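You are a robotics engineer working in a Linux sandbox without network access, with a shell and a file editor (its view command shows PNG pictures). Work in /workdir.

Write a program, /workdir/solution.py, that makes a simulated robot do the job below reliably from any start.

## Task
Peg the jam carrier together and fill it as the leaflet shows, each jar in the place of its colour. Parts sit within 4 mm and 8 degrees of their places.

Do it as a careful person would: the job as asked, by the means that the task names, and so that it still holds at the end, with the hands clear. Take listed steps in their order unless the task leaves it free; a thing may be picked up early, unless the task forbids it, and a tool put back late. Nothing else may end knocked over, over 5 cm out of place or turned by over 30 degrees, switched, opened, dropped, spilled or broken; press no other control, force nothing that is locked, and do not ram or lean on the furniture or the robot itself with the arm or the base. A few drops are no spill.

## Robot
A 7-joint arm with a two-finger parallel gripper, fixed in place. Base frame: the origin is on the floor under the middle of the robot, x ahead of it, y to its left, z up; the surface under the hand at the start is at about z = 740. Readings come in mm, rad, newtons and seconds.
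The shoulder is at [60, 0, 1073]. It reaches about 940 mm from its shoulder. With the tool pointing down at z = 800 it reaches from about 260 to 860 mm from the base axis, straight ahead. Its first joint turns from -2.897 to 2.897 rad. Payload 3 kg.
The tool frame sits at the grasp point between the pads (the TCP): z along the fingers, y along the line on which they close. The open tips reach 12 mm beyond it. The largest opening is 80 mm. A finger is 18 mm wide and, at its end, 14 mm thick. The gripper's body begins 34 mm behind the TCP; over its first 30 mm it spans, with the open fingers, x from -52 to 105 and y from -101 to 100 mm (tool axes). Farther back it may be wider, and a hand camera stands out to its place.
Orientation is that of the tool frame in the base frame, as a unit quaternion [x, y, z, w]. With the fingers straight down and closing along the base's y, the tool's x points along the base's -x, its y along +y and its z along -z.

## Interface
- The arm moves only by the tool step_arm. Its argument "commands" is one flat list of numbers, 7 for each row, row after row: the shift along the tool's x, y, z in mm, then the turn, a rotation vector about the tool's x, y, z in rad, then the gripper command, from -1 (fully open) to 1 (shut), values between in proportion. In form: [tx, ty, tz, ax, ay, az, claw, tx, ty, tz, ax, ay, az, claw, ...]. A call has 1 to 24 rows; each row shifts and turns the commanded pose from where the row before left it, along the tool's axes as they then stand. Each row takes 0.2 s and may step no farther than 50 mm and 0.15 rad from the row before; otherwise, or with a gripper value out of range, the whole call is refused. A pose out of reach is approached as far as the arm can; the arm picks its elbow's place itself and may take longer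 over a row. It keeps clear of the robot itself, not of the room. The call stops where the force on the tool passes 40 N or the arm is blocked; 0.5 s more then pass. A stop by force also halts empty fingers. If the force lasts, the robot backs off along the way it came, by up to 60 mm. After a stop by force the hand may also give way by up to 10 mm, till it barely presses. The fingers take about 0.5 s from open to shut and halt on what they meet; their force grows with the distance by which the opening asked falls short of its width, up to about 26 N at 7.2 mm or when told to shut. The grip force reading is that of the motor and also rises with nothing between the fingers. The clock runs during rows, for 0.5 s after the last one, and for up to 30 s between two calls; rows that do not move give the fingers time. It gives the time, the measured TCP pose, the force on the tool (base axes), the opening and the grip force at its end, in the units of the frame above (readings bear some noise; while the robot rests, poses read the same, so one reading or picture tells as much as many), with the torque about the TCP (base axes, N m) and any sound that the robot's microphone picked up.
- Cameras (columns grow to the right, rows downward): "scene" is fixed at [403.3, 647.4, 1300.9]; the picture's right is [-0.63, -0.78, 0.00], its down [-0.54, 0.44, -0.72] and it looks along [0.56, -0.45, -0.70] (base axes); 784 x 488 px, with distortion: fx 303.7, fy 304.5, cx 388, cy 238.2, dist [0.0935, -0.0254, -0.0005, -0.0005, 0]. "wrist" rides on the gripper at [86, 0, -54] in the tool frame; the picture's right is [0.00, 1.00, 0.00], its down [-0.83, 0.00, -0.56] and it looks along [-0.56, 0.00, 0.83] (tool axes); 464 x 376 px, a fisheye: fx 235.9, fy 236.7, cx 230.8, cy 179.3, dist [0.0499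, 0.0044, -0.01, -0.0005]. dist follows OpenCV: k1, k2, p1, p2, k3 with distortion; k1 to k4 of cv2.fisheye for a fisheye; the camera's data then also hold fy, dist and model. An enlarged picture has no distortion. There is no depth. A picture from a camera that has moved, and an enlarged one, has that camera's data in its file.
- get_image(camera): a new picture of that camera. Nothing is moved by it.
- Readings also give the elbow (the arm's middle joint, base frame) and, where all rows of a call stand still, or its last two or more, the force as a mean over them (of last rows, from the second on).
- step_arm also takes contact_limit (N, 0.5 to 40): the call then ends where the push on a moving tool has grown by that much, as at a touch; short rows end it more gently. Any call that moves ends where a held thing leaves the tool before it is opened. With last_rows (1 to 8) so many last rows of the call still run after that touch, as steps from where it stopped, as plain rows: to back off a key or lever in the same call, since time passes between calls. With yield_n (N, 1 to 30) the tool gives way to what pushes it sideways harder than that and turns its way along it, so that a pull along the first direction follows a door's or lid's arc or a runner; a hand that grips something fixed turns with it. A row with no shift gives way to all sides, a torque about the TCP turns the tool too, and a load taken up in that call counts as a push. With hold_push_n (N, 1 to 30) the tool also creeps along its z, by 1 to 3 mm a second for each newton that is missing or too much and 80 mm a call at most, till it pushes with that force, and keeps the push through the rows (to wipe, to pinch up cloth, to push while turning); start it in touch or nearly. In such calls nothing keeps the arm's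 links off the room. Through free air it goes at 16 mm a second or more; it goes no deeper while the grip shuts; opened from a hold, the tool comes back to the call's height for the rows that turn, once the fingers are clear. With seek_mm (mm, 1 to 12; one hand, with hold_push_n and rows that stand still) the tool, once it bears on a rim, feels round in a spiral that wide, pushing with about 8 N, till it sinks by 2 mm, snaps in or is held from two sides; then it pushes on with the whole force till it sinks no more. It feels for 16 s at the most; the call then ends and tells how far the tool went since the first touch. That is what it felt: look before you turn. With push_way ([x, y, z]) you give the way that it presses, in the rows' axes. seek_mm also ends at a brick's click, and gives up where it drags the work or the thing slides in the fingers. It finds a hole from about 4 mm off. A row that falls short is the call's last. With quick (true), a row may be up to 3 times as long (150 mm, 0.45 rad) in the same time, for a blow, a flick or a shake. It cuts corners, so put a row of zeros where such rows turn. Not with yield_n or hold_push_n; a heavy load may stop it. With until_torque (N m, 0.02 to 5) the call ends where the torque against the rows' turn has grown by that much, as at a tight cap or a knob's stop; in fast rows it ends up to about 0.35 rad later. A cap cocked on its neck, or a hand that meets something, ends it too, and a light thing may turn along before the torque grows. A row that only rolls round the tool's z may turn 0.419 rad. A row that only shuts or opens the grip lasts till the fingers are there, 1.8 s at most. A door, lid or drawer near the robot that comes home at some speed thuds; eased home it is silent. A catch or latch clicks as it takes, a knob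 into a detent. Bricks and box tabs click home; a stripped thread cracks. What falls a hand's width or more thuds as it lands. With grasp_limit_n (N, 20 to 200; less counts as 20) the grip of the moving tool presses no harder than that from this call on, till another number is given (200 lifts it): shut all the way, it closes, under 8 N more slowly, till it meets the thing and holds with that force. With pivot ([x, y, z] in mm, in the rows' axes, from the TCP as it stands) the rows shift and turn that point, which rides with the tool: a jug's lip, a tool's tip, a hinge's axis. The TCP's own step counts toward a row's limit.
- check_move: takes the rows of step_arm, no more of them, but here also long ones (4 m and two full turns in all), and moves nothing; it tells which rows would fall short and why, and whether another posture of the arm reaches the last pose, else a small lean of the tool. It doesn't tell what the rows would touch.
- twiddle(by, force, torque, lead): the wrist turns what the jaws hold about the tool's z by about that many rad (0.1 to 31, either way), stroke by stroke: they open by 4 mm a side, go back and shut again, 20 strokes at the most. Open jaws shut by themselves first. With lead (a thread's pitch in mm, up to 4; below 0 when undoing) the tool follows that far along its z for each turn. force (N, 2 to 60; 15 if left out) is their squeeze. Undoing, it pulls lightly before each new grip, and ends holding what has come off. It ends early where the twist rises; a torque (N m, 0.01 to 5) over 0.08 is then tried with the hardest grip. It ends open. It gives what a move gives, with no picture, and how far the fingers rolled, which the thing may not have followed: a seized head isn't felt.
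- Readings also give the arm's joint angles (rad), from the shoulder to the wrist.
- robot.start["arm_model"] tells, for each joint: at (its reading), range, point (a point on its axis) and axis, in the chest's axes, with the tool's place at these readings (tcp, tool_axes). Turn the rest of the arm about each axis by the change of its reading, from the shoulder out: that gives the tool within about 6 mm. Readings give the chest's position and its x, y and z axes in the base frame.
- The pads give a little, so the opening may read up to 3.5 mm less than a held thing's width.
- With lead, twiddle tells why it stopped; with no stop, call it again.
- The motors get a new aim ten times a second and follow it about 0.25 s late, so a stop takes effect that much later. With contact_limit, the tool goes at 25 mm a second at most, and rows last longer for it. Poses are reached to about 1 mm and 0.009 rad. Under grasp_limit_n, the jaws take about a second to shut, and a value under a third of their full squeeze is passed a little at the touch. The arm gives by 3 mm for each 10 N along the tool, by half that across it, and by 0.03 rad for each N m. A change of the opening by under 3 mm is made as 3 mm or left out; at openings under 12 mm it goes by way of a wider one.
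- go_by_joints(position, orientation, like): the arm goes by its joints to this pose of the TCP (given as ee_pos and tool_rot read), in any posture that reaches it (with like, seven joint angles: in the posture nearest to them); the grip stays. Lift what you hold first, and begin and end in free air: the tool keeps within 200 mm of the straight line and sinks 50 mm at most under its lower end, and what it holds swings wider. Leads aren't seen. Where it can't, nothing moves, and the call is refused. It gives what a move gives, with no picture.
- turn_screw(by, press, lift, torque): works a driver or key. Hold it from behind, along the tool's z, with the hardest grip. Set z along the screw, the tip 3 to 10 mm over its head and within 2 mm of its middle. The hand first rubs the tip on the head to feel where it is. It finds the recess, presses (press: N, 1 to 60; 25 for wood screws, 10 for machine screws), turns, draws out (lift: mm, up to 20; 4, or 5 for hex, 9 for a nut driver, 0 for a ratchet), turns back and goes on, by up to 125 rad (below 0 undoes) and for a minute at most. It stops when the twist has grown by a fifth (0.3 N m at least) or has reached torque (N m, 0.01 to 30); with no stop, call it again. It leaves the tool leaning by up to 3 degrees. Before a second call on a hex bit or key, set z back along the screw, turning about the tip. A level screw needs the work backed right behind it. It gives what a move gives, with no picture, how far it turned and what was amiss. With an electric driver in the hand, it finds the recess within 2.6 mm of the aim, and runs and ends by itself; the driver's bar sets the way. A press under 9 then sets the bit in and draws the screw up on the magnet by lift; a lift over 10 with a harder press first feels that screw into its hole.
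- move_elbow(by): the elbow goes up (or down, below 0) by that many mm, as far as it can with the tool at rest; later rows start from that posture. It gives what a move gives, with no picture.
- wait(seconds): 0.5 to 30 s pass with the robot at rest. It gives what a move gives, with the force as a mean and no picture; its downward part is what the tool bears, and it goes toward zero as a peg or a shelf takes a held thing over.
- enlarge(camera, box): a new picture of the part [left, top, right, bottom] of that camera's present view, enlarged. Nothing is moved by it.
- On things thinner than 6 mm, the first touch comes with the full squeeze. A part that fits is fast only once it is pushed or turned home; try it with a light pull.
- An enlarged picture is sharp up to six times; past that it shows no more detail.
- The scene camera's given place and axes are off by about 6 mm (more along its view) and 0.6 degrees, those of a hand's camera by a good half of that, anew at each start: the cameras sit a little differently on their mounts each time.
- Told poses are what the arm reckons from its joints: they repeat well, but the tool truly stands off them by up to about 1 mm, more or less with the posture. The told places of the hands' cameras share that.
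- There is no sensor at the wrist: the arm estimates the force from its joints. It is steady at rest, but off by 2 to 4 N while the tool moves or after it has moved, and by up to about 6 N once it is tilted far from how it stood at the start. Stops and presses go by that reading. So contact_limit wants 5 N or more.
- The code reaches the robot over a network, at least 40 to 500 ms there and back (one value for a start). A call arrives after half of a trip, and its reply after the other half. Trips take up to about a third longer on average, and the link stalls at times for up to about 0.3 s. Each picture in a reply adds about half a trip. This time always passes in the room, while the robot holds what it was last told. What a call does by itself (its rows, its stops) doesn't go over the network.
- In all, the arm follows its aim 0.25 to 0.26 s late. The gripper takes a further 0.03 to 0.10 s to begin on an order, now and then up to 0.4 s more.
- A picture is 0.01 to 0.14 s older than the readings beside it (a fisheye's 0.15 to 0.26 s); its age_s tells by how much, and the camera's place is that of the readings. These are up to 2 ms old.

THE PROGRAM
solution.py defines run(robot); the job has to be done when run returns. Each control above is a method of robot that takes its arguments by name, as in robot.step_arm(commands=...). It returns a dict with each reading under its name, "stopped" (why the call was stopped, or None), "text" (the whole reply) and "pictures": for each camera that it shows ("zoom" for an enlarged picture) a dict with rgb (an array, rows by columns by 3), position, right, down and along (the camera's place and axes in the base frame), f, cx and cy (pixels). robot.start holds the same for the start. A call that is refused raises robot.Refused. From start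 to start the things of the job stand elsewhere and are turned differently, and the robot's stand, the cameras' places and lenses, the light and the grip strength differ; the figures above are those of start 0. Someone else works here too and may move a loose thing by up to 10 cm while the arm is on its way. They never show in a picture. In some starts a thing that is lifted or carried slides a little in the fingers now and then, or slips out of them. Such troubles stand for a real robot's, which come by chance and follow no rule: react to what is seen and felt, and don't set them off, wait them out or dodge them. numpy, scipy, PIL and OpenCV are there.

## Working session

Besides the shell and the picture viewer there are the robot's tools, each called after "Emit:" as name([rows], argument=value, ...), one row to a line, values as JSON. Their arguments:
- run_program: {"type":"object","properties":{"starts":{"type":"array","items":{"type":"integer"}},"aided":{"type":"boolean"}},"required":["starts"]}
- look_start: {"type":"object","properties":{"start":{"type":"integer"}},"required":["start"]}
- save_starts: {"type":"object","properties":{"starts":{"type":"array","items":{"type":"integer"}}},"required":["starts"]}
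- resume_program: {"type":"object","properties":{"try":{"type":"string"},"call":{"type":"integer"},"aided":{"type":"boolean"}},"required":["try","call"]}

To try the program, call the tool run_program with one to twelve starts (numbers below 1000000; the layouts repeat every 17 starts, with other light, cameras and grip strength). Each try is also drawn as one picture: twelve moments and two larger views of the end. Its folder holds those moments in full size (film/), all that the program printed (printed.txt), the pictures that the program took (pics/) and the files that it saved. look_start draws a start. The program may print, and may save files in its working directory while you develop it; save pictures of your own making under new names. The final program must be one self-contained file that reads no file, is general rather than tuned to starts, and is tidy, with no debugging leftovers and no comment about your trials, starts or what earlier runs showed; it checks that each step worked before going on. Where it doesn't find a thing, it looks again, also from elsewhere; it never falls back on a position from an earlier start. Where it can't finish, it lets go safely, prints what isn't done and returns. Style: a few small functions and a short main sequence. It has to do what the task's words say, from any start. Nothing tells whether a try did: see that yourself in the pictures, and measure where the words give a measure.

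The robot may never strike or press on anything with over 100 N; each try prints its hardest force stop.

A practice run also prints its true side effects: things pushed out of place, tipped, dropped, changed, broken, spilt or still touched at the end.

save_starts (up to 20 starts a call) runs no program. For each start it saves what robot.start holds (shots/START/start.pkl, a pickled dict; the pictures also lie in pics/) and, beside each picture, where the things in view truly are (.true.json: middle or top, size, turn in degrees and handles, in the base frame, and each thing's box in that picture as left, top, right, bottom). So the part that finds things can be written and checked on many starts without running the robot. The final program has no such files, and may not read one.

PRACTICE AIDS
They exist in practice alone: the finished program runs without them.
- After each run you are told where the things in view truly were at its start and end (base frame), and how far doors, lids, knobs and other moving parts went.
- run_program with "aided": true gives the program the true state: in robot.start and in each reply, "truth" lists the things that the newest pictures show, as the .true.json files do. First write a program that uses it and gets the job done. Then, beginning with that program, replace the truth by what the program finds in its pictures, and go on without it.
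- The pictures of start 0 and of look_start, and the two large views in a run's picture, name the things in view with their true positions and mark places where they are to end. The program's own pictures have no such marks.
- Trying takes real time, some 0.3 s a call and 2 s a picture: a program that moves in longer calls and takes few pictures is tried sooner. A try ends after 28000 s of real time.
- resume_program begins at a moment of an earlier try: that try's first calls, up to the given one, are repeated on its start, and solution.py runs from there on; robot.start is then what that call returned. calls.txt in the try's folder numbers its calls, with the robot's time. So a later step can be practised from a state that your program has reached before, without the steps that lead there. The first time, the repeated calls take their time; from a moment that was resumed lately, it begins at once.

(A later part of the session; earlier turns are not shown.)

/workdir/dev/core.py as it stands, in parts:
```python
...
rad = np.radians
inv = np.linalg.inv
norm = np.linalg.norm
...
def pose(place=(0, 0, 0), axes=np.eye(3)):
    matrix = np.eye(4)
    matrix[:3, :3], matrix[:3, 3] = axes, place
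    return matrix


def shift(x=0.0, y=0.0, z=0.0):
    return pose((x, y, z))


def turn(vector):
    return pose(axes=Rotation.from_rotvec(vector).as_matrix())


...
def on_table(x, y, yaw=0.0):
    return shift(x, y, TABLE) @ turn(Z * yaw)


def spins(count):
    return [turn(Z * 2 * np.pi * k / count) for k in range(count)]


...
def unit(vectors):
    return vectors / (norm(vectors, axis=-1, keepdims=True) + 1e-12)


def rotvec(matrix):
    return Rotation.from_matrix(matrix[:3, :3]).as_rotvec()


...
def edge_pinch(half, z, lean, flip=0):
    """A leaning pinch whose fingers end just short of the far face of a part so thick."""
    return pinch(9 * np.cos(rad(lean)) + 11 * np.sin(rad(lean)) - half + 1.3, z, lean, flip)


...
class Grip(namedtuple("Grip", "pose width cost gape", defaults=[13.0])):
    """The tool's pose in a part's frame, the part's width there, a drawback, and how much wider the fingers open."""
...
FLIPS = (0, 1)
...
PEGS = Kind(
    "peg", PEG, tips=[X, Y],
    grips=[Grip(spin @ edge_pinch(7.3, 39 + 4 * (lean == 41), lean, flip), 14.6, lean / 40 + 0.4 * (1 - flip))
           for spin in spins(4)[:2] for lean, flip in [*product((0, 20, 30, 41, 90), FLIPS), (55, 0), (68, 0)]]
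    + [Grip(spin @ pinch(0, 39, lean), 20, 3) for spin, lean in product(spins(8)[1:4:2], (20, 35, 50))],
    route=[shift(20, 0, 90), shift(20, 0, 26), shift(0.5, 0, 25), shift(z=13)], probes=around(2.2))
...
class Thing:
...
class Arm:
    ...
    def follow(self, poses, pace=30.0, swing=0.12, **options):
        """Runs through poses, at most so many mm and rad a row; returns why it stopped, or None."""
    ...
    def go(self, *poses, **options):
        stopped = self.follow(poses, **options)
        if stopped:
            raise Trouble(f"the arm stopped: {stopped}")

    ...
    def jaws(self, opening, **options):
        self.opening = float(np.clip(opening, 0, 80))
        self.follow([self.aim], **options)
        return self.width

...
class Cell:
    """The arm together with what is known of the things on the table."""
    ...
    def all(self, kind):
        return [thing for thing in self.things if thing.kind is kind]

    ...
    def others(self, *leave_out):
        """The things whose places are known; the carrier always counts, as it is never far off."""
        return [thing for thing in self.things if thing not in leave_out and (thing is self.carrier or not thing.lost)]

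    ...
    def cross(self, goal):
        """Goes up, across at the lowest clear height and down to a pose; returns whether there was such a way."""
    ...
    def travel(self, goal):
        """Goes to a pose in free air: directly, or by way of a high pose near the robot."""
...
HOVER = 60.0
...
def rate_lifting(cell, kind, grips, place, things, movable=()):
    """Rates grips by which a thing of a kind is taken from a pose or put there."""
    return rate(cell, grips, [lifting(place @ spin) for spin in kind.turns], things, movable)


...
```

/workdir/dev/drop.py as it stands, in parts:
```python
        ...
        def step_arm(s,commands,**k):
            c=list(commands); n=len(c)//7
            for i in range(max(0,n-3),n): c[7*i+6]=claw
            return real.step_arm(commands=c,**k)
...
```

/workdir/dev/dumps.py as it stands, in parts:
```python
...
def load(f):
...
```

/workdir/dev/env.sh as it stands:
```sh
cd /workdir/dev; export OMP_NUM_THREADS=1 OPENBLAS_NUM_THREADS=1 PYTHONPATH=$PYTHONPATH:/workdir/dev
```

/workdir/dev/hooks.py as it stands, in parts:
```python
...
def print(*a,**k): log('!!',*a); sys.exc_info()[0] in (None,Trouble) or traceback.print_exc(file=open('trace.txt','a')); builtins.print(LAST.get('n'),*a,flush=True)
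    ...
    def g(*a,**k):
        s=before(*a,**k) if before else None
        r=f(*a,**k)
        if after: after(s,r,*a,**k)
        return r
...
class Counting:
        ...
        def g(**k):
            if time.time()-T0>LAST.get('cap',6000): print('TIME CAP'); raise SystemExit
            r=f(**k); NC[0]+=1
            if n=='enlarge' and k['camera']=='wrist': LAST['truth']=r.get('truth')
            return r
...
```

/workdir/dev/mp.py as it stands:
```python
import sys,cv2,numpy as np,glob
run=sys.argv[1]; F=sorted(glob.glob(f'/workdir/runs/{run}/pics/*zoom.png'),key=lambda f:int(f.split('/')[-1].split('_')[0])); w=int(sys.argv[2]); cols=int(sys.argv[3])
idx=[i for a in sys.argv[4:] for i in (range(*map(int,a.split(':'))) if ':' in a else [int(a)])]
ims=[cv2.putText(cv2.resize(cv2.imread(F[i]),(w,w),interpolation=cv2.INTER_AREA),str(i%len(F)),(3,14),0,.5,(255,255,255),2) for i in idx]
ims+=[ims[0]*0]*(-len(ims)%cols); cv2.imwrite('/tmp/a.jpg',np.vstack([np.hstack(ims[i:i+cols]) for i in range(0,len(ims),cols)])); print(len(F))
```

```bash
cd /workdir/dev; . ./env.sh; cat > /workdir/solution.py <<'E'
import numpy as np
def show(robot,r,tag):
    p=robot.enlarge(camera='wrist',box=[170,170,300,300])
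    t=min((t for t in p['truth'] if t['name']=='peg'),key=lambda t:np.hypot(t['centre'][0]-705,t['centre'][1]-104))
    print(tag,r['clock'],r['ee_pos'],r['grip_width'],r['finger_force'],r['wrist_force'],r['stopped'],t['centre'],t['yaw'],t.get('tilt'))
def run(robot):
    r=robot.step_arm(commands=[0,0,0,0,0,0,1],grasp_limit_n=20); print(r['text'][:600]); 
    r2=robot.step_arm(commands=[0,0,0,0,0,0,1],grasp_limit_n=200); print(r2['text'][:600]); show(robot,r2,'b')
E
```

```text
(no output)
```

Emit:
resume_program(try="034_start47", call=142, aided=true)

```text
start 47: the program ran to its end; ended at 282 s after 3 calls; force stops 0; side effects: jc peg2 is still touched; picture: runs/036_start47/film.png
truly, at the start (base frame, mm): carrier trough middle [677.0, -53.0, 770.0], turned 15.0 degrees; end board middle [558.0, 305.0, 826.0], turned -86.0 degrees; short divider middle [565.0, 220.0, 763.0], turned -86.0 degrees; end board middle [561.0, 263.0, 826.0], turned -86.0 degrees; short divider middle [567.0, 180.0, 763.0], turned -86.0 degrees; long divider middle [570.0, 140.0, 763.0], turned 4.0 degrees; handle bar middle [475.0, -61.0, 746.0], turned -92.0 degrees; peg middle [628.0, 388.0, 766.0], turned 9.0 degrees; peg middle [564.0, 364.0, 766.0], turned 143.0 degrees; peg middle [705.0, 104.0, 766.0], turned 173.0 degrees; peg middle [817.0, 109.0, 766.0], turned -101.0 degrees; peg middle [687.0, 361.0, 766.0], turned -39.0 degrees; peg middle [770.0, 296.0, 766.0], turned -67.0 degrees; strawberry jam jar middle [519.0, -324.0, 773.0], turned -21.0 degrees; strawberry jam jar middle [696.0, -572.0, 773.0], turned 55.0 degrees; peach jam jar middle [675.0, -372.0, 773.0], turned 60.0 degrees
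truly, at the end (base frame, mm): carrier trough middle [657.0, -72.0, 770.0], turned 69.0 degrees; end board middle [697.0, 30.0, 821.0], turned -111.0 degrees; short divider middle [565.0, 220.0, 763.0], turned -86.0 degrees; end board middle [618.0, -173.0, 821.0], turned 69.0 degrees; short divider middle [567.0, 180.0, 763.0], turned -86.0 degrees; long divider middle [570.0, 140.0, 763.0], turned 4.0 degrees; handle bar middle [475.0, -61.0, 746.0], turned -92.0 degrees; peg middle [628.0, 388.0, 766.0], turned 9.0 degrees; peg middle [564.0, 364.0, 766.0], turned 143.0 degrees; peg middle [705.0, 104.0, 767.0], turned 172.0 degrees; peg middle [817.0, 109.0, 766.0], turned -101.0 degrees; peg middle [687.0, 361.0, 766.0], turned -39.0 degrees; peg middle [770.0, 296.0, 766.0], turned -67.0 degrees; strawberry jam jar middle [519.0, -324.0, 773.0], turned -21.0 degrees; grape jam jar middle [806.0, -376.0, 773.0], turned -40.0 degrees; peg block middle [760.0, 200.0, 753.0], turned -90.0 degrees
clock: 280.8
ee_pos: [705.6, 106.6, 779.0]
tool_rot: [0.756, 0.655, 0.001, 0.0]
wrist_force: [0.5, -1.1, -1.5]
mean force: [0.5, -1.11, -1.56]
torque: [0.32, 0.09, 0.03]
grip_width: 14.7
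finger_force: 21.5
joint angles: [0.183, 0.745, -0.021, 1.772, 0.028, 0.625, 1.861]
elbow: [331.0, 48.9, 1248.9]
joints allow a turn about the tool's z of: [0.698, -6.109]
chest position: [-0.1, -0.2, 1073.0]
chest axes: [[1.0, 0.0, 0.0], [0.0, 1.0, 0.0], [0.0, 0.0, 1.0]]
clock: 281.7
ee_pos: [705.6, 106.6, 779.0]
tool_rot: [0.756, 0.655, 0.001, 0.0]
wrist_force: [0.5, -1.1, -1.5]
mean force: [0.51, -1.13, -1.53]
torque: [0.32, 0.1, 0.03]
grip_width: 14.7
finger_force: 20.5
joint angles: [0.183, 0.745, -0.021, 1.772, 0.028, 0.625, 1.861]
elbow: [331.0, 48.9, 1248.9]
joints allow a turn about the tool's z of: [0.698, -6.109]
chest position: [-0.1, -0.2, 1073.0]
chest axes: [[1.0, 0.0, 0.0], [0.0, 1.0, 0.0], [0.0, 0.0, 1.0]]
b 281.7 [705.6, 106.6, 779.0] 14.7 20.5 [0.5, -1.1, -1.5] None [705.0, 104.0, 767.0] 172.0 0
```

```bash
cd /workdir/dev; . ./env.sh; cat > /workdir/solution.py <<'E'
import numpy as np
def run(robot):
    print(robot.start['text'][:330])
    p=robot.enlarge(camera='wrist',box=[170,170,300,300])
    t=min((t for t in p['truth'] if t['name']=='peg'),key=lambda t:np.hypot(t['centre'][0]-705,t['centre'][1]-104))
    print(t['centre'],t['yaw'],t.get('tilt'))
E
```

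```text
(no output)
```

Emit:
resume_program(try="034_start47", call=144, aided=true)

```text
start 47: the program ran to its end; ended at 282 s after 1 calls; force stops 1, the hardest at 40 N; side effects: none; picture: runs/037_start47/film.png
truly, at the start (base frame, mm): carrier trough middle [677.0, -53.0, 770.0], turned 15.0 degrees; end board middle [558.0, 305.0, 826.0], turned -86.0 degrees; short divider middle [565.0, 220.0, 763.0], turned -86.0 degrees; end board middle [561.0, 263.0, 826.0], turned -86.0 degrees; short divider middle [567.0, 180.0, 763.0], turned -86.0 degrees; long divider middle [570.0, 140.0, 763.0], turned 4.0 degrees; handle bar middle [475.0, -61.0, 746.0], turned -92.0 degrees; peg middle [628.0, 388.0, 766.0], turned 9.0 degrees; peg middle [564.0, 364.0, 766.0], turned 143.0 degrees; peg middle [705.0, 104.0, 766.0], turned 173.0 degrees; peg middle [817.0, 109.0, 766.0], turned -101.0 degrees; peg middle [687.0, 361.0, 766.0], turned -39.0 degrees; peg middle [770.0, 296.0, 766.0], turned -67.0 degrees; strawberry jam jar middle [519.0, -324.0, 773.0], turned -21.0 degrees; strawberry jam jar middle [696.0, -572.0, 773.0], turned 55.0 degrees; peach jam jar middle [675.0, -372.0, 773.0], turned 60.0 degrees
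truly, at the end (base frame, mm): carrier trough middle [657.0, -72.0, 770.0], turned 69.0 degrees; end board middle [697.0, 30.0, 821.0], turned -111.0 degrees; short divider middle [565.0, 220.0, 763.0], turned -86.0 degrees; end board middle [618.0, -173.0, 821.0], turned 69.0 degrees; short divider middle [567.0, 180.0, 763.0], turned -86.0 degrees; long divider middle [570.0, 140.0, 763.0], turned 4.0 degrees; handle bar middle [475.0, -61.0, 746.0], turned -92.0 degrees; peg middle [628.0, 388.0, 766.0], turned 9.0 degrees; peg middle [564.0, 364.0, 766.0], turned 143.0 degrees; peg middle [704.0, 70.0, 747.0], turned -134.0 degrees; peg middle [817.0, 109.0, 766.0], turned -101.0 degrees; peg middle [687.0, 361.0, 766.0], turned -39.0 degrees; peg middle [770.0, 296.0, 766.0], turned -67.0 degrees; strawberry jam jar middle [519.0, -324.0, 773.0], turned -21.0 degrees; grape jam jar middle [806.0, -376.0, 773.0], turned -40.0 degrees; peg block middle [760.0, 200.0, 753.0], turned -90.0 degrees
clock: 281.7
ee_pos: [705.8, 107.6, 779.5]
tool_rot: [0.756, 0.655, 0.001, 0.0]
wrist_force: [-0.9, -0.5, -1.6]
mean force: [-0.97, -0.43, -1.58]
torque: [0.05, -0.1, -0.01]
grip_width: 0.0
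finger_force: 16.3
joint angles: [0.185, 0.745, -0.021, 1.77, 0.028, 0.627, 1.861]
elbow: [331.1, 48.9, 1249.2]
joints allow a turn about th
[704.0, 70.0, 747.0] -134.0 90
```

Emit:
resume_program(try="034_start47", call=143, aided=true)

```text
start 47: the program ran to its end; ended at 281 s after 1 calls; force stops 1, the hardest at 40 N; side effects: none; picture: runs/038_start47/film.png
truly, at the start (base frame, mm): carrier trough middle [677.0, -53.0, 770.0], turned 15.0 degrees; end board middle [558.0, 305.0, 826.0], turned -86.0 degrees; short divider middle [565.0, 220.0, 763.0], turned -86.0 degrees; end board middle [561.0, 263.0, 826.0], turned -86.0 degrees; short divider middle [567.0, 180.0, 763.0], turned -86.0 degrees; long divider middle [570.0, 140.0, 763.0], turned 4.0 degrees; handle bar middle [475.0, -61.0, 746.0], turned -92.0 degrees; peg middle [628.0, 388.0, 766.0], turned 9.0 degrees; peg middle [564.0, 364.0, 766.0], turned 143.0 degrees; peg middle [705.0, 104.0, 766.0], turned 173.0 degrees; peg middle [817.0, 109.0, 766.0], turned -101.0 degrees; peg middle [687.0, 361.0, 766.0], turned -39.0 degrees; peg middle [770.0, 296.0, 766.0], turned -67.0 degrees; strawberry jam jar middle [519.0, -324.0, 773.0], turned -21.0 degrees; strawberry jam jar middle [696.0, -572.0, 773.0], turned 55.0 degrees; peach jam jar middle [675.0, -372.0, 773.0], turned 60.0 degrees
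truly, at the end (base frame, mm): carrier trough middle [657.0, -72.0, 770.0], turned 69.0 degrees; end board middle [697.0, 30.0, 821.0], turned -111.0 degrees; short divider middle [565.0, 220.0, 763.0], turned -86.0 degrees; end board middle [618.0, -173.0, 821.0], turned 69.0 degrees; short divider middle [567.0, 180.0, 763.0], turned -86.0 degrees; long divider middle [570.0, 140.0, 763.0], turned 4.0 degrees; handle bar middle [475.0, -61.0, 746.0], turned -92.0 degrees; peg middle [628.0, 388.0, 766.0], turned 9.0 degrees; peg middle [564.0, 364.0, 766.0], turned 143.0 degrees; peg middle [704.0, 70.0, 747.0], turned -134.0 degrees; peg middle [817.0, 109.0, 766.0], turned -101.0 degrees; peg middle [687.0, 361.0, 766.0], turned -39.0 degrees; peg middle [770.0, 296.0, 766.0], turned -67.0 degrees; strawberry jam jar middle [519.0, -324.0, 773.0], turned -21.0 degrees; grape jam jar middle [806.0, -376.0, 773.0], turned -40.0 degrees; peg block middle [760.0, 200.0, 753.0], turned -90.0 degrees
clock: 280.8
ee_pos: [706.0, 107.6, 779.6]
tool_rot: [0.756, 0.655, 0.001, 0.0]
wrist_force: [-1.0, -0.4, -1.7]
mean force: [-1.42, -0.81, 2.55]
torque: [0.04, -0.11, -0.02]
grip_width: 0.0
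finger_force: 16.3
joint angles: [0.185, 0.745, -0.021, 1.77, 0.028, 0.627, 1.861]
elbow: [331.1, 48.9, 1249.2]
joints allow a turn about th
[704.0, 70.0, 747.0] -134.0 90
```

```bash
cd /workdir/dev; . ./env.sh; nproc; cat build.sh; cat data.py | head -20; cat > x_shut.py <<'E'

def run(robot):
    cell=Cell(robot); arm=cell.arm; rng=np.random.default_rng(int(abs(robot.start['ee_pos'][1])*10))
    tr=[t for t in robot.start['truth'] if 'trough' in t['name']][0]
    L,cell.outline=min((pickle.load(open(f'/workdir/dev/surv{i}.pkl','rb')) for i in range(17)),key=lambda d:norm(d[0][0][1][:2,3]-tr['centre'][:2]))
    for n,p,c,l in L:
        t=Thing(KINDS[n],p); t.lost=l; cell.things.append(t)
    cell.carrier=cell.things[0]; out=open('exp.txt','w'); n=0
    def truth(peg):
        p=robot.enlarge(camera='wrist',box=[150,150,310,310])
        return min((t for t in p['truth'] if t['name']=='peg'),key=lambda t:norm(t['centre']-peg.middle))
    for peg in cell.all(PEGS):
        if peg.lost or time.time()-T0>900: continue
        try:
            def options():
                grips=[Grip(spin@edge_pinch(7.3,39,lean,flip),14.6,lean) for spin in spins(4)[:2] for lean in (0,20,30) for flip in FLIPS]
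                return [(g,o) for g,o in zip(grips,rate_lifting(cell,PEGS,grips,peg.pose,cell.others(peg))) if o.cost<3]
            opts=options()
            if not opts: continue
            want=rng.choice([0,0,20,30]); g,o=min(opts,key=lambda e:abs(e[0].cost-want)+rng.random())
            arm.jaws(g.opening); cell.travel(shift(z=HOVER)@o.place@g.pose); t=truth(peg)
            if t['tilt']>3 or norm(t['centre']-peg.middle)>6: continue
            P=on_table(*t['centre'][:2],rad(t['yaw'])); P=min((P@s for s in spins(4)),key=lambda q:norm(rotvec(inv(q)@o.place)))
            wide=abs((inv(on_table(0,0,rad(t['yaw'])))@P@g.pose)[0,1])>.5
            arm.go(shift(z=25)@P@g.pose,P@g.pose,pace=10)
            base=P@g.pose; centre=inv(P)@base; lean=g.cost; xdir=unit(np.cross(base[:3,1],Z)); xdir=xdir*np.sign(xdir@(base[:3,3]-P[:3,3])); off=xdir@(base[:3,3]-P[:3,3])
            for k in range(70):
                v=rng.integers(3); s=rng.choice([0,.3,.8]); cen=int(k%20>=10); dy,dyaw=rng.normal(size=2)*s*np.array([1,.04])
                goal=shift(*(base[:3,1]*dy-xdir*off*cen))@pose(P[:3,3])@turn(Z*dyaw)@inv(pose(P[:3,3]))@base
                arm.follow([goal]); f0=np.array(arm.reading['wrist_force']); stop=None
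                if v==0: arm.jaws(0,grasp_limit_n=20); stop=arm.reading['stopped']; arm.jaws(0,grasp_limit_n=200)
                elif v==1: arm.jaws(0)
                else:
                    arm.reading=robot.step_arm(commands=[x for w in (23,20,17,14,11,7,0) for x in (0,0,0,0,0,0,1-w/40)]); arm.opening=0
                stop=stop or arm.reading['stopped']; w=arm.width
                builtins.print(n,k,'wide' if wide else 'thin',lean,cen,v,s,'%.2f %.3f'%(dy,dyaw),w,*(np.array(arm.reading['wrist_force'])-f0).round(1),int(bool(stop)),file=out,flush=True)
                arm.jaws(g.opening)
                if not 13<w<17 or stop: builtins.print('END',n,k,truth(peg),file=out,flush=True); break
            n+=1; arm.go(shift(z=HOVER)@arm.aim)
        except Trouble as e: builtins.print('TROUBLE',e,file=out,flush=True)
E
sh build.sh x_shut.py; tail -3 ../solution.py
```

```text
1
cd /workdir/dev; cat p[1-8]_*.py > clean.py; cat clean.py dbg.py > core.py; cat core.py hooks.py $1 > ../solution.py
from core import *
import json,glob
from util import mont
def dataset(i):
    f=sorted(glob.glob(f'/workdir/runs/01[56]_start{i}/data.pkl'))[-1]; d=pickle.load(open(f,'rb'))
    mount=SimpleNamespace(pose=d['mount'])
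    for k in ('survey','cal','pegs'): d[k]=[View(p,p['tool'],80,mount) for p in d[k]]
    tr={}
    for cam in ('scene','wrist'):
        for t in json.load(open(f'/workdir/shots/{i}/pics/000_{cam}.true.json'))['things']: tr[(t['name'],tuple(t['centre']))]=t
    for t in d.get('truth',[]): tr[(t['name'],tuple(t['centre']))]=t
    d['truth']=list(tr.values()); d['mount']=mount
    return d
                if not 13<w<17 or stop: builtins.print('END',n,k,truth(peg),file=out,flush=True); break
            n+=1; arm.go(shift(z=HOVER)@arm.aim)
        except Trouble as e: builtins.print('TROUBLE',e,file=out,flush=True)
```

Emit:
run_program(starts=[0,2,4,7,9,13], aided=true)

```text
start 0: the program ran to its end; ended at 257 s after 248 calls; force stops 0; side effects: none; picture: runs/039_start0/film.png
truly, at the start (base frame, mm): carrier trough middle [583.0, 99.0, 770.0], turned -91.0 degrees; end board middle [522.0, 511.0, 826.0], turned -93.0 degrees; short divider middle [517.0, 426.0, 763.0], turned -93.0 degrees; end board middle [519.0, 469.0, 826.0], turned -93.0 degrees; short divider middle [515.0, 386.0, 763.0], turned -93.0 degrees; long divider middle [512.0, 346.0, 763.0], turned -3.0 degrees; handle bar middle [468.0, -191.0, 746.0], turned -91.0 degrees; peg middle [455.0, 286.0, 766.0], turned 53.0 degrees; peg middle [568.0, 594.0, 766.0], turned 44.0 degrees; peg middle [516.0, 276.0, 766.0], turned -154.0 degrees; peg middle [814.0, 412.0, 766.0], turned 160.0 degrees; peg middle [673.0, 276.0, 766.0], turned 144.0 degrees; peg middle [707.0, 306.0, 766.0], turned 98.0 degrees; strawberry jam jar middle [413.0, 83.0, 773.0], turned -170.0 degrees; strawberry jam jar middle [737.0, -209.0, 773.0], turned -100.0 degrees; peach jam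 jar middle [574.0, -199.0, 773.0], turned -63.0 degrees
truly, at the end (base frame, mm): carrier trough middle [583.0, 99.0, 770.0], turned -91.0 degrees; end board middle [522.0, 511.0, 826.0], turned -93.0 degrees; short divider middle [517.0, 426.0, 763.0], turned -93.0 degrees; end board middle [519.0, 469.0, 826.0], turned -93.0 degrees; short divider middle [515.0, 386.0, 763.0], turned -93.0 degrees; long divider middle [512.0, 346.0, 763.0], turned -3.0 degrees; handle bar middle [468.0, -191.0, 746.0], turned -91.0 degrees; peg middle [455.0, 286.0, 766.0], turned 53.0 degrees; peg middle [568.0, 594.0, 766.0], turned 44.0 degrees; peg middle [516.0, 276.0, 766.0], turned -154.0 degrees; peg middle [814.0, 412.0, 766.0], turned 160.0 degrees; peg middle [681.0, 272.0, 767.0], turned 148.0 degrees; peg middle [707.0, 306.0, 766.0], turned 98.0 degrees; strawberry jam jar middle [413.0, 83.0, 773.0], turned -170.0 degrees; strawberry jam jar middle [737.0, -209.0, 773.0], turned -100.0 degrees; peach jam jar middle [831.0, -399.0, 773.0], turned 116.0 degrees

start 2: the program ran to its end; ended at 950 s after 720 calls; force stops 0; side effects: none; picture: runs/039_start2/film.png
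truly, at the start (base frame, mm): carrier trough middle [521.0, 442.0, 770.0], turned -143.0 degrees; end board middle [172.0, 635.0, 826.0], turned -43.0 degrees; short divider middle [234.0, 576.0, 763.0], turned -43.0 degrees; end board middle [202.0, 606.0, 826.0], turned -43.0 degrees; short divider middle [264.0, 549.0, 763.0], turned -43.0 degrees; long divider middle [293.0, 521.0, 763.0], turned 47.0 degrees; handle bar middle [440.0, 235.0, 746.0], turned -44.0 degrees; peg middle [527.0, 644.0, 766.0], turned 153.0 degrees; peg middle [329.0, 736.0, 747.0], turned -79.0 degrees; peg middle [283.0, 735.0, 766.0], turned 46.0 degrees; peg middle [94.0, 653.0, 766.0], turned -39.0 degrees; peg middle [233.0, 389.0, 766.0], turned -29.0 degrees; peg middle [367.0, 803.0, 766.0], turned -146.0 degrees; strawberry jam jar middle [833.0, 169.0, 773.0], turned 28.0 degrees; strawberry jam jar middle [619.0, 109.0, 773.0], turned 171.0 degrees; peach jam jar middle [839.0, 13.0, 773.0], turned 60.0 degrees
truly, at the end (base frame, mm): carrier trough middle [521.0, 442.0, 770.0], turned -143.0 degrees; end board middle [172.0, 635.0, 826.0], turned -43.0 degrees; short divider middle [234.0, 576.0, 763.0], turned -43.0 degrees; end board middle [202.0, 606.0, 826.0], turned -43.0 degrees; short divider middle [264.0, 549.0, 763.0], turned -43.0 degrees; long divider middle [293.0, 521.0, 763.0], turned 47.0 degrees; handle bar middle [440.0, 235.0, 746.0], turned -44.0 degrees; peg middle [526.0, 641.0, 767.0], turned 153.0 degrees; peg middle [329.0, 736.0, 747.0], turned -79.0 degrees; peg middle [281.0, 731.0, 767.0], turned 46.0 degrees; peg middle [94.0, 653.0, 766.0], turned -39.0 degrees; peg middle [228.0, 391.0, 767.0], turned -26.0 degrees; peg middle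 [367.0, 803.0, 766.0], turned -146.0 degrees; strawberry jam jar middle [833.0, 169.0, 773.0], turned 28.0 degrees; strawberry jam jar middle [619.0, 109.0, 773.0], turned 171.0 degrees; peach jam jar middle [839.0, 13.0, 773.0], turned 60.0 degrees

start 4: the program ran to its end; ended at 1079 s after 762 calls; force stops 1, the hardest at 40 N; side effects: none; picture: runs/039_start4/film.png
truly, at the start (base frame, mm): carrier trough middle [535.0, 260.0, 770.0], turned -41.0 degrees; end board middle [200.0, 523.0, 826.0], turned -48.0 degrees; short divider middle [257.0, 459.0, 763.0], turned -48.0 degrees; end board middle [228.0, 492.0, 826.0], turned -48.0 degrees; short divider middle [284.0, 429.0, 763.0], turned -48.0 degrees; long divider middle [311.0, 400.0, 763.0], turned 42.0 degrees; handle bar middle [412.0, 204.0, 746.0], turned -44.0 degrees; peg middle [343.0, 346.0, 766.0], turned -80.0 degrees; peg middle [352.0, 631.0, 766.0], turned -138.0 degrees; peg middle [136.0, 560.0, 766.0], turned -44.0 degrees; peg middle [356.0, 724.0, 766.0], turned 125.0 degrees; peg middle [684.0, 293.0, 766.0], turned 7.0 degrees; peg middle [398.0, 374.0, 766.0], turned -12.0 degrees; strawberry jam jar middle [938.0, 115.0, 773.0], turned -51.0 degrees; strawberry jam jar middle [636.0, 54.0, 773.0], turned -43.0 degrees; peach jam jar middle [705.0, -104.0, 773.0], turned -129.0 degrees
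truly, at the end (base frame, mm): carrier trough middle [535.0, 260.0, 770.0], turned -41.0 degrees; end board middle [200.0, 523.0, 826.0], turned -48.0 degrees; short divider middle [257.0, 459.0, 763.0], turned -48.0 degrees; end board middle [228.0, 492.0, 826.0], turned -48.0 degrees; short divider middle [284.0, 429.0, 763.0], turned -48.0 degrees; long divider middle [311.0, 400.0, 763.0], turned 42.0 degrees; handle bar middle [412.0, 204.0, 746.0], turned -44.0 degrees; peg middle [343.0, 346.0, 766.0], turned -80.0 degrees; peg middle [346.0, 623.0, 767.0], turned -134.0 degrees; peg middle [136.0, 560.0, 766.0], turned -44.0 degrees; peg middle [352.0, 720.0, 767.0], turned 127.0 degrees; peg middle [648.0, 330.0, 747.0], turned 129.0 degrees; peg middle [396.0, 363.0, 767.0], turned -7.0 degrees; board rack middle [256.0, 460.0, 748.0], turned -48.0 degrees; peg block middle [431.0, 573.0, 753.0], turned -45.0 degrees; leaflet middle [793.0, 538.0, 873.0], turned -41.0 degrees

start 7: the program ran to its end; ended at 1067 s after 907 calls; force stops 0; side effects: none; picture: runs/039_start7/film.png
truly, at the start (base frame, mm): carrier trough middle [443.0, 377.0, 770.0], turned -44.0 degrees; end board middle [130.0, 624.0, 826.0], turned -47.0 degrees; short divider middle [189.0, 561.0, 763.0], turned -47.0 degrees; end board middle [159.0, 593.0, 826.0], turned -47.0 degrees; short divider middle [217.0, 532.0, 763.0], turned -47.0 degrees; long divider middle [244.0, 503.0, 763.0], turned 43.0 degrees; handle bar middle [536.0, 449.0, 746.0], turned -45.0 degrees; peg middle [245.0, 751.0, 766.0], turned 25.0 degrees; peg middle [100.0, 681.0, 766.0], turned -112.0 degrees; peg middle [442.0, 607.0, 766.0], turned -65.0 degrees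; peg middle [534.0, 573.0, 766.0], turned -88.0 degrees; peg middle [550.0, 499.0, 766.0], turned -148.0 degrees; peg middle [383.0, 830.0, 766.0], turned -145.0 degrees; strawberry jam jar middle [766.0, 326.0, 773.0], turned 169.0 degrees; strawberry jam jar middle [674.0, -44.0, 773.0], turned -119.0 degrees; peach jam jar middle [724.0, 101.0, 773.0], turned 56.0 degrees
truly, at the end (base frame, mm): carrier trough middle [443.0, 377.0, 770.0], turned -44.0 degrees; end board middle [130.0, 624.0, 826.0], turned -47.0 degrees; short divider middle [189.0, 561.0, 763.0], turned -47.0 degrees; end board middle [159.0, 593.0, 826.0], turned -47.0 degrees; short divider middle [217.0, 532.0, 763.0], turned -47.0 degrees; long divider middle [244.0, 503.0, 763.0], turned 43.0 degrees; handle bar middle [536.0, 449.0, 746.0], turned -45.0 degrees; peg middle [245.0, 752.0, 767.0], turned 24.0 degrees; peg middle [98.0, 676.0, 767.0], turned -112.0 degrees; peg middle [442.0, 607.0, 766.0], turned -65.0 degrees; peg middle [497.0, 572.0, 747.0], turned -88.0 degrees; peg middle [558.0, 505.0, 767.0], turned -147.0 degrees; peg middle [383.0, 830.0, 766.0], turned -145.0 degrees; strawberry jam jar middle [766.0, 326.0, 773.0], turned 169.0 degrees; peach jam jar middle [724.0, 101.0, 773.0], turned 56.0 degrees; grape jam jar middle [617.0, 240.0, 773.0], turned -100.0 degrees

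start 9: the program ran to its end; ended at 1135 s after 957 calls; force stops 0; side effects: none; picture: runs/039_start9/film.png
truly, at the start (base frame, mm): carrier trough middle [449.0, 281.0, 770.0], turned -45.0 degrees; end board middle [121.0, 542.0, 826.0], turned -52.0 degrees; short divider middle [174.0, 475.0, 763.0], turned -52.0 degrees; end board middle [147.0, 509.0, 826.0], turned -52.0 degrees; short divider middle [199.0, 443.0, 763.0], turned -52.0 degrees; long divider middle [223.0, 411.0, 763.0], turned 38.0 degrees; handle bar middle [392.0, 114.0, 746.0], turned -46.0 degrees; peg middle [516.0, 684.0, 766.0], turned 140.0 degrees; peg middle [536.0, 507.0, 766.0], turned 12.0 degrees; peg middle [508.0, 377.0, 766.0], turned -31.0 degrees; peg middle [457.0, 712.0, 766.0], turned -69.0 degrees; peg middle [467.0, 666.0, 766.0], turned -17.0 degrees; peg middle [550.0, 403.0, 766.0], turned 64.0 degrees; strawberry jam jar middle [818.0, -90.0, 773.0], turned 107.0 degrees; strawberry jam jar middle [593.0, 86.0, 773.0], turned -173.0 degrees; peach jam jar middle [841.0, 16.0, 773.0], turned 81.0 degrees
truly, at the end (base frame, mm): carrier trough middle [449.0, 281.0, 770.0], turned -45.0 degrees; end board middle [121.0, 542.0, 826.0], turned -52.0 degrees; short divider middle [174.0, 475.0, 763.0], turned -52.0 degrees; end board middle [147.0, 509.0, 826.0], turned -52.0 degrees; short divider middle [199.0, 443.0, 763.0], turned -52.0 degrees; long divider middle [223.0, 411.0, 763.0], turned 38.0 degrees; handle bar middle [392.0, 114.0, 746.0], turned -46.0 degrees; peg middle [516.0, 684.0, 766.0], turned 140.0 degrees; peg middle [455.0, 719.0, 767.0], turned -68.0 degrees; peg middle [461.0, 668.0, 766.0], turned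 -17.0 degrees; strawberry jam jar middle [818.0, -90.0, 773.0], turned 107.0 degrees; peach jam jar middle [841.0, 16.0, 773.0], turned 81.0 degrees; peach jam jar middle [634.0, 321.0, 773.0], turned -119.0 degrees; grape jam jar middle [745.0, 111.0, 773.0], turned -53.0 degrees; grape jam jar middle [812.0, 155.0, 773.0], turned -39.0 degrees; peg block middle [361.0, 573.0, 753.0], turned -45.0 degrees

start 13: the program ran to its end; ended at 1082 s after 867 calls; force stops 0; side effects: none; picture: runs/039_start13/film.png
truly, at the start (base frame, mm): carrier trough middle [677.0, -53.0, 770.0], turned 15.0 degrees; end board middle [558.0, 305.0, 826.0], turned -86.0 degrees; short divider middle [565.0, 220.0, 763.0], turned -86.0 degrees; end board middle [561.0, 263.0, 826.0], turned -86.0 degrees; short divider middle [567.0, 180.0, 763.0], turned -86.0 degrees; long divider middle [570.0, 140.0, 763.0], turned 4.0 degrees; handle bar middle [475.0, -61.0, 746.0], turned -92.0 degrees; peg middle [628.0, 388.0, 766.0], turned 9.0 degrees; peg middle [564.0, 364.0, 766.0], turned 143.0 degrees; peg middle [705.0, 104.0, 766.0], turned 173.0 degrees; peg middle [817.0, 109.0, 766.0], turned -101.0 degrees; peg middle [687.0, 361.0, 766.0], turned -39.0 degrees; peg middle [770.0, 296.0, 766.0], turned -67.0 degrees; strawberry jam jar middle [519.0, -324.0, 773.0], turned -21.0 degrees; strawberry jam jar middle [696.0, -572.0, 773.0], turned 55.0 degrees; peach jam jar middle [675.0, -372.0, 773.0], turned 60.0 degrees
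truly, at the end (base frame, mm): carrier trough middle [677.0, -53.0, 770.0], turned 15.0 degrees; end board middle [560.0, 290.0, 826.0], turned -86.0 degrees; short divider middle [565.0, 220.0, 763.0], turned -86.0 degrees; end board middle [561.0, 263.0, 826.0], turned -86.0 degrees; short divider middle [567.0, 180.0, 763.0], turned -86.0 degrees; long divider middle [570.0, 140.0, 763.0], turned 4.0 degrees; handle bar middle [475.0, -61.0, 746.0], turned -92.0 degrees; peg middle [613.0, 435.0, 747.0], turned 17.0 degrees; peg middle [570.0, 360.0, 766.0], turned 143.0 degrees; peg middle [688.0, 106.0, 766.0], turned 178.0 degrees; peg middle [852.0, 143.0, 747.0], turned 148.0 degrees; peg middle [654.0, 393.0, 747.0], turned 136.0 degrees; peg middle [774.0, 290.0, 767.0], turned -66.0 degrees; strawberry jam jar middle [519.0, -324.0, 773.0], turned -21.0 degrees; strawberry jam jar middle [696.0, -572.0, 773.0], turned 55.0 degrees; peach jam jar middle [675.0, -372.0, 773.0], turned 60.0 degrees
```

```bash
cd /workdir/dev; . ./env.sh; cp clean.py ../solution.py; cat ../runs/039_*/exp.txt | grep -v -e END -e TROUBLE | awk '{n[$6]++; m[$3" "$4" "$5]++} END{for(k in n) print "v",k,n[k]; for(k in m) print k,m[k]}' | sort; for f in ../runs/039_*/exp.txt; do grep -B3 END $f | cut -c1-100; done; echo; cat ../runs/039_*/exp.txt | grep -v -e END -e TROUBLE | awk '$13>3||$13<-3' | head -20
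```

```text
thin 0 0 190
thin 0 1 133
thin 20 0 120
thin 20 1 90
thin 30 0 200
thin 30 1 150
v 0 434
v 1 407
v 2 452
wide 0 0 167
wide 0 1 121
wide 20 0 40
wide 20 1 30
wide 30 0 30
wide 30 1 22
0 26 wide 0 0 2 0.0 -0.00 -0.000 14.8 0.0 0.1 -0.1 0
0 27 wide 0 0 1 0.8 0.09 -0.035 14.9 -0.3 -0.3 -0.2 0
0 28 wide 0 0 2 0.8 0.70 -0.037 0.0 0.2 0.0 0.1 0
END 0 28 {'name': 'peg', 'centre': [654.0, 393.0, 747.0], 'size': [15.0, 15.0, 53.0], 'yaw': 136.0, 
--
1 48 wide 0 0 2 0.8 0.71 -0.017 14.8 0.0 0.3 0.1 0
1 49 wide 0 0 1 0.3 0.40 0.013 14.8 -0.1 0.1 -0.1 0
1 50 wide 0 1 2 0.8 -1.88 0.080 0.0 -0.5 -0.3 0.4 0
END 1 50 {'name': 'peg', 'centre': [852.0, 143.0, 747.0], 'size': [15.0, 15.0, 53.0], 'yaw': 148.0, 
--
3 28 thin 0 0 1 0.0 -0.00 -0.000 14.2 -0.2 0.4 -0.2 0
3 29 thin 0 0 0 0.3 -0.21 0.008 14.2 0.0 0.0 -0.1 0
3 30 thin 0 1 2 0.8 0.42 -0.023 0.0 -0.2 -0.2 0.3 0
END 3 30 {'name': 'peg', 'centre': [688.0, 106.0, 766.0], 'size': [15.0, 15.0, 53.0], 'yaw': 178.0, 
1 9 thin 0 0 2 0.3 -0.09 -0.002 14.8 0.0 -0.1 0.0 0
1 10 thin 0 1 2 0.3 0.08 -0.006 14.4 0.0 0.0 0.0 0
1 11 thin 0 1 1 0.3 0.31 -0.009 0.0 0.1 0.0 -0.1 0
END 1 11 {'name': 'peg', 'centre': [648.0, 330.0, 747.0], 'size': [15.0, 15.0, 53.0], 'yaw': 129.0, 
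--
2 65 wide 0 0 1 0.8 1.76 -0.008 14.8 -0.1 0.0 0.4 0
2 66 wide 0 0 2 0.8 0.55 -0.027 14.8 0.0 0.1 -0.1 0
2 67 wide 0 0 1 0.3 -0.25 0.014 14.4 -0.2 -0.9 1.7 1
END 2 67 {'name': 'peg', 'centre': [351.0, 720.0, 767.0], 'size': [15.0, 15.0, 53.0], 'yaw': 127.0, 
3 49 wide 30 0 1 0.3 -0.29 0.010 13.9 0.0 0.1 0.1 0
3 50 wide 30 1 1 0.8 -0.41 0.028 14.1 -0.1 0.1 0.0 0
3 51 wide 30 1 0 0.0 0.00 -0.000 0.2 0.0 0.0 0.0 0
END 3 51 {'name': 'peg', 'centre': [497.0, 572.0, 747.0], 'size': [15.0, 15.0, 53.0], 'yaw': -88.0, 

1 35 wide 0 1 0 0.3 0.13 0.013 14.8 1.4 1.8 3.1 0
2 21 thin 0 0 0 0.0 -0.00 0.000 14.9 -0.2 -0.5 3.1 0
2 23 thin 0 0 1 0.3 0.57 0.009 14.9 1.2 0.8 4.4 0
1 15 wide 0 1 1 0.8 0.19 0.009 14.8 -0.2 0.4 3.6 0
3 11 wide 30 1 1 0.8 0.02 0.005 14.8 -1.2 0.3 4.9 0
```

```bash
cd /workdir/dev; . ./env.sh; python3 rp.py; python3 mp.py 034_start49 330 4 146:158
```

```text
cal 0.9156678 [-3.6  0.5 -3.6 -0.2  0.3 -0.3]
150 car [ 1.2  0.7 -0.2] 0.72 jar [-0.9  0.2 -6.2] 0.79 tool [  1.1   0.5 154.6] axes [[0.71, -0.71, -0.0], [0.5, 0.5, -0.71]]
151 car [ 1.1  0.7 -0.2] 0.7 jar [1.7 2.5 3.8] 0.73 tool [  3.6   3.  109.2] axes [[0.71, -0.71, 0.01], [0.5, 0.5, -0.71]]
152 car [ 0.5  0.7 -0.2] 0.62 jar [2.6 1.8 3.8] 0.73 tool [ 4.5  2.6 69.6] axes [[0.71, -0.71, 0.01], [0.5, 0.5, -0.71]]
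153 car [ 1.3  0.9 -0.2] 0.78 jar [5.9 5.9 3.1] 0.72 tool [  4.    2.5 129.8] axes [[0.71, -0.71, -0.0], [0.5, 0.5, -0.71]]
154 car [ 1.3  1.  -0.4] 0.81 jar [6.2 5.4 2.1] 0.81 tool [ 10.2   9.2 130.1] axes [[0.71, -0.7, -0.0], [0.5, 0.5, -0.71]]
155 car [1.6 0.  0. ] 0.78 jar [5.2 4.7 1.5] 0.99 tool [-31.5 -33.2 211.6] axes [[-0.74, 0.67, -0.0], [-0.05, -0.05, -1.0]]
157 car [ 1.3 -0.1 -0.1] 0.81 jar [4.7 3.7 3.4] 0.89 tool [-31.8 -35.8 211.5] axes [[-0.75, 0.67, -0.0], [-0.05, -0.05, -1.0]]
160 car [ 1.6  0.4 -0.1] 0.77 jar [ 5.8  5.1 -0.6] 0.86 tool [  0.2 -28.1 301.1] axes [[-0.67, -0.75, -0.0], [0.06, -0.05, -1.0]]
161 car [ 1.2  1.1 -0.2] 0.84 jar [6.6 3.7 2.1] 0.99 tool [ 22.9 -48.8 211.4] axes [[-0.95, -0.31, -0.0], [0.02, -0.07, -1.0]]
176
```

View /tmp/a.jpg

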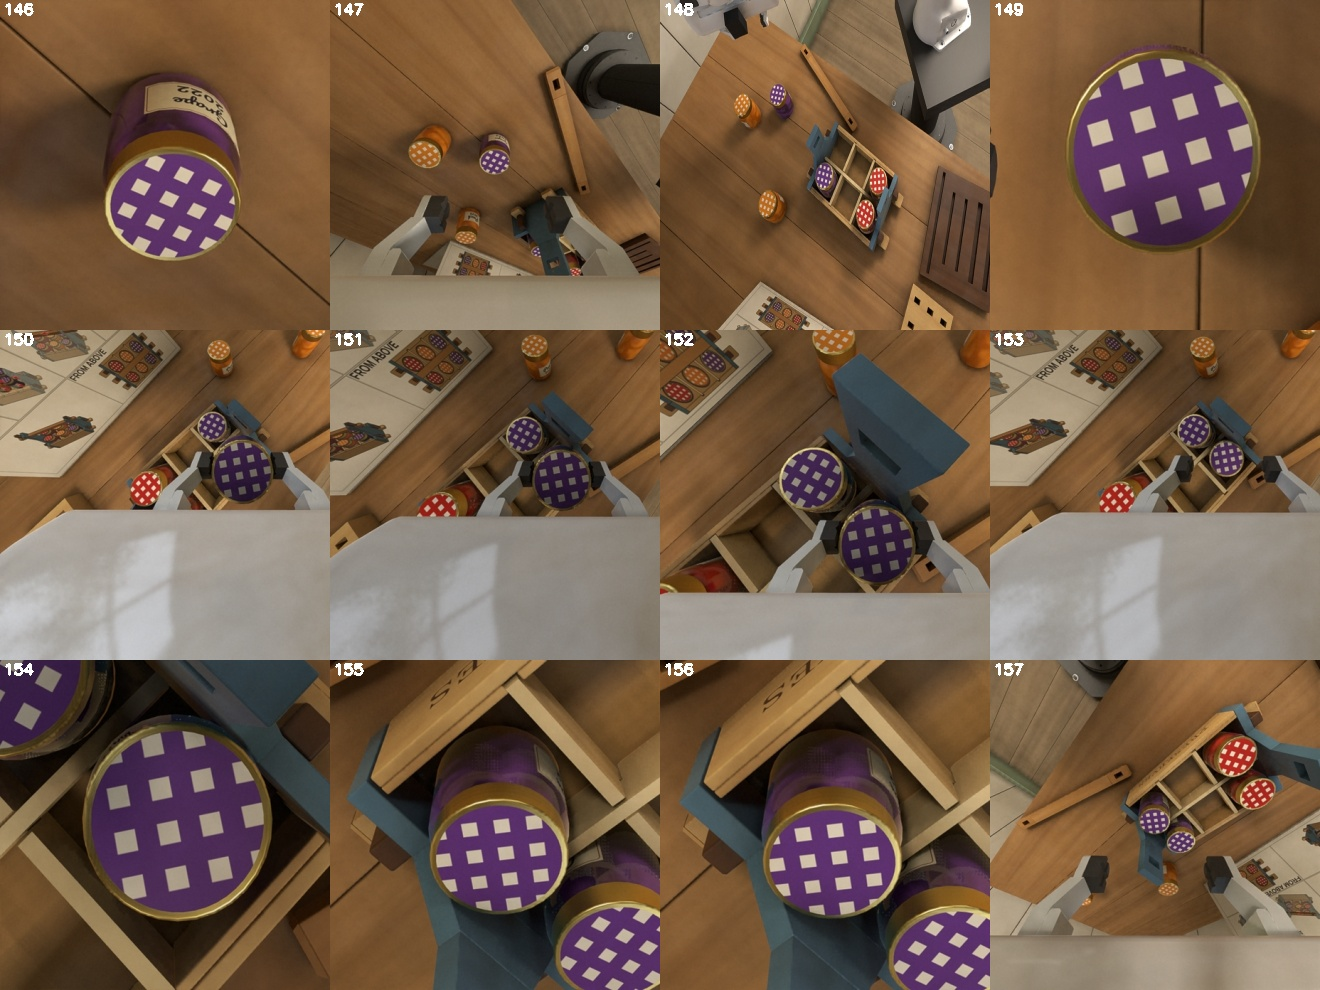

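```bash
cd /workdir/dev; . ./env.sh; python3 mp.py 034_start49 220 6 88:118
```

```text
176
```

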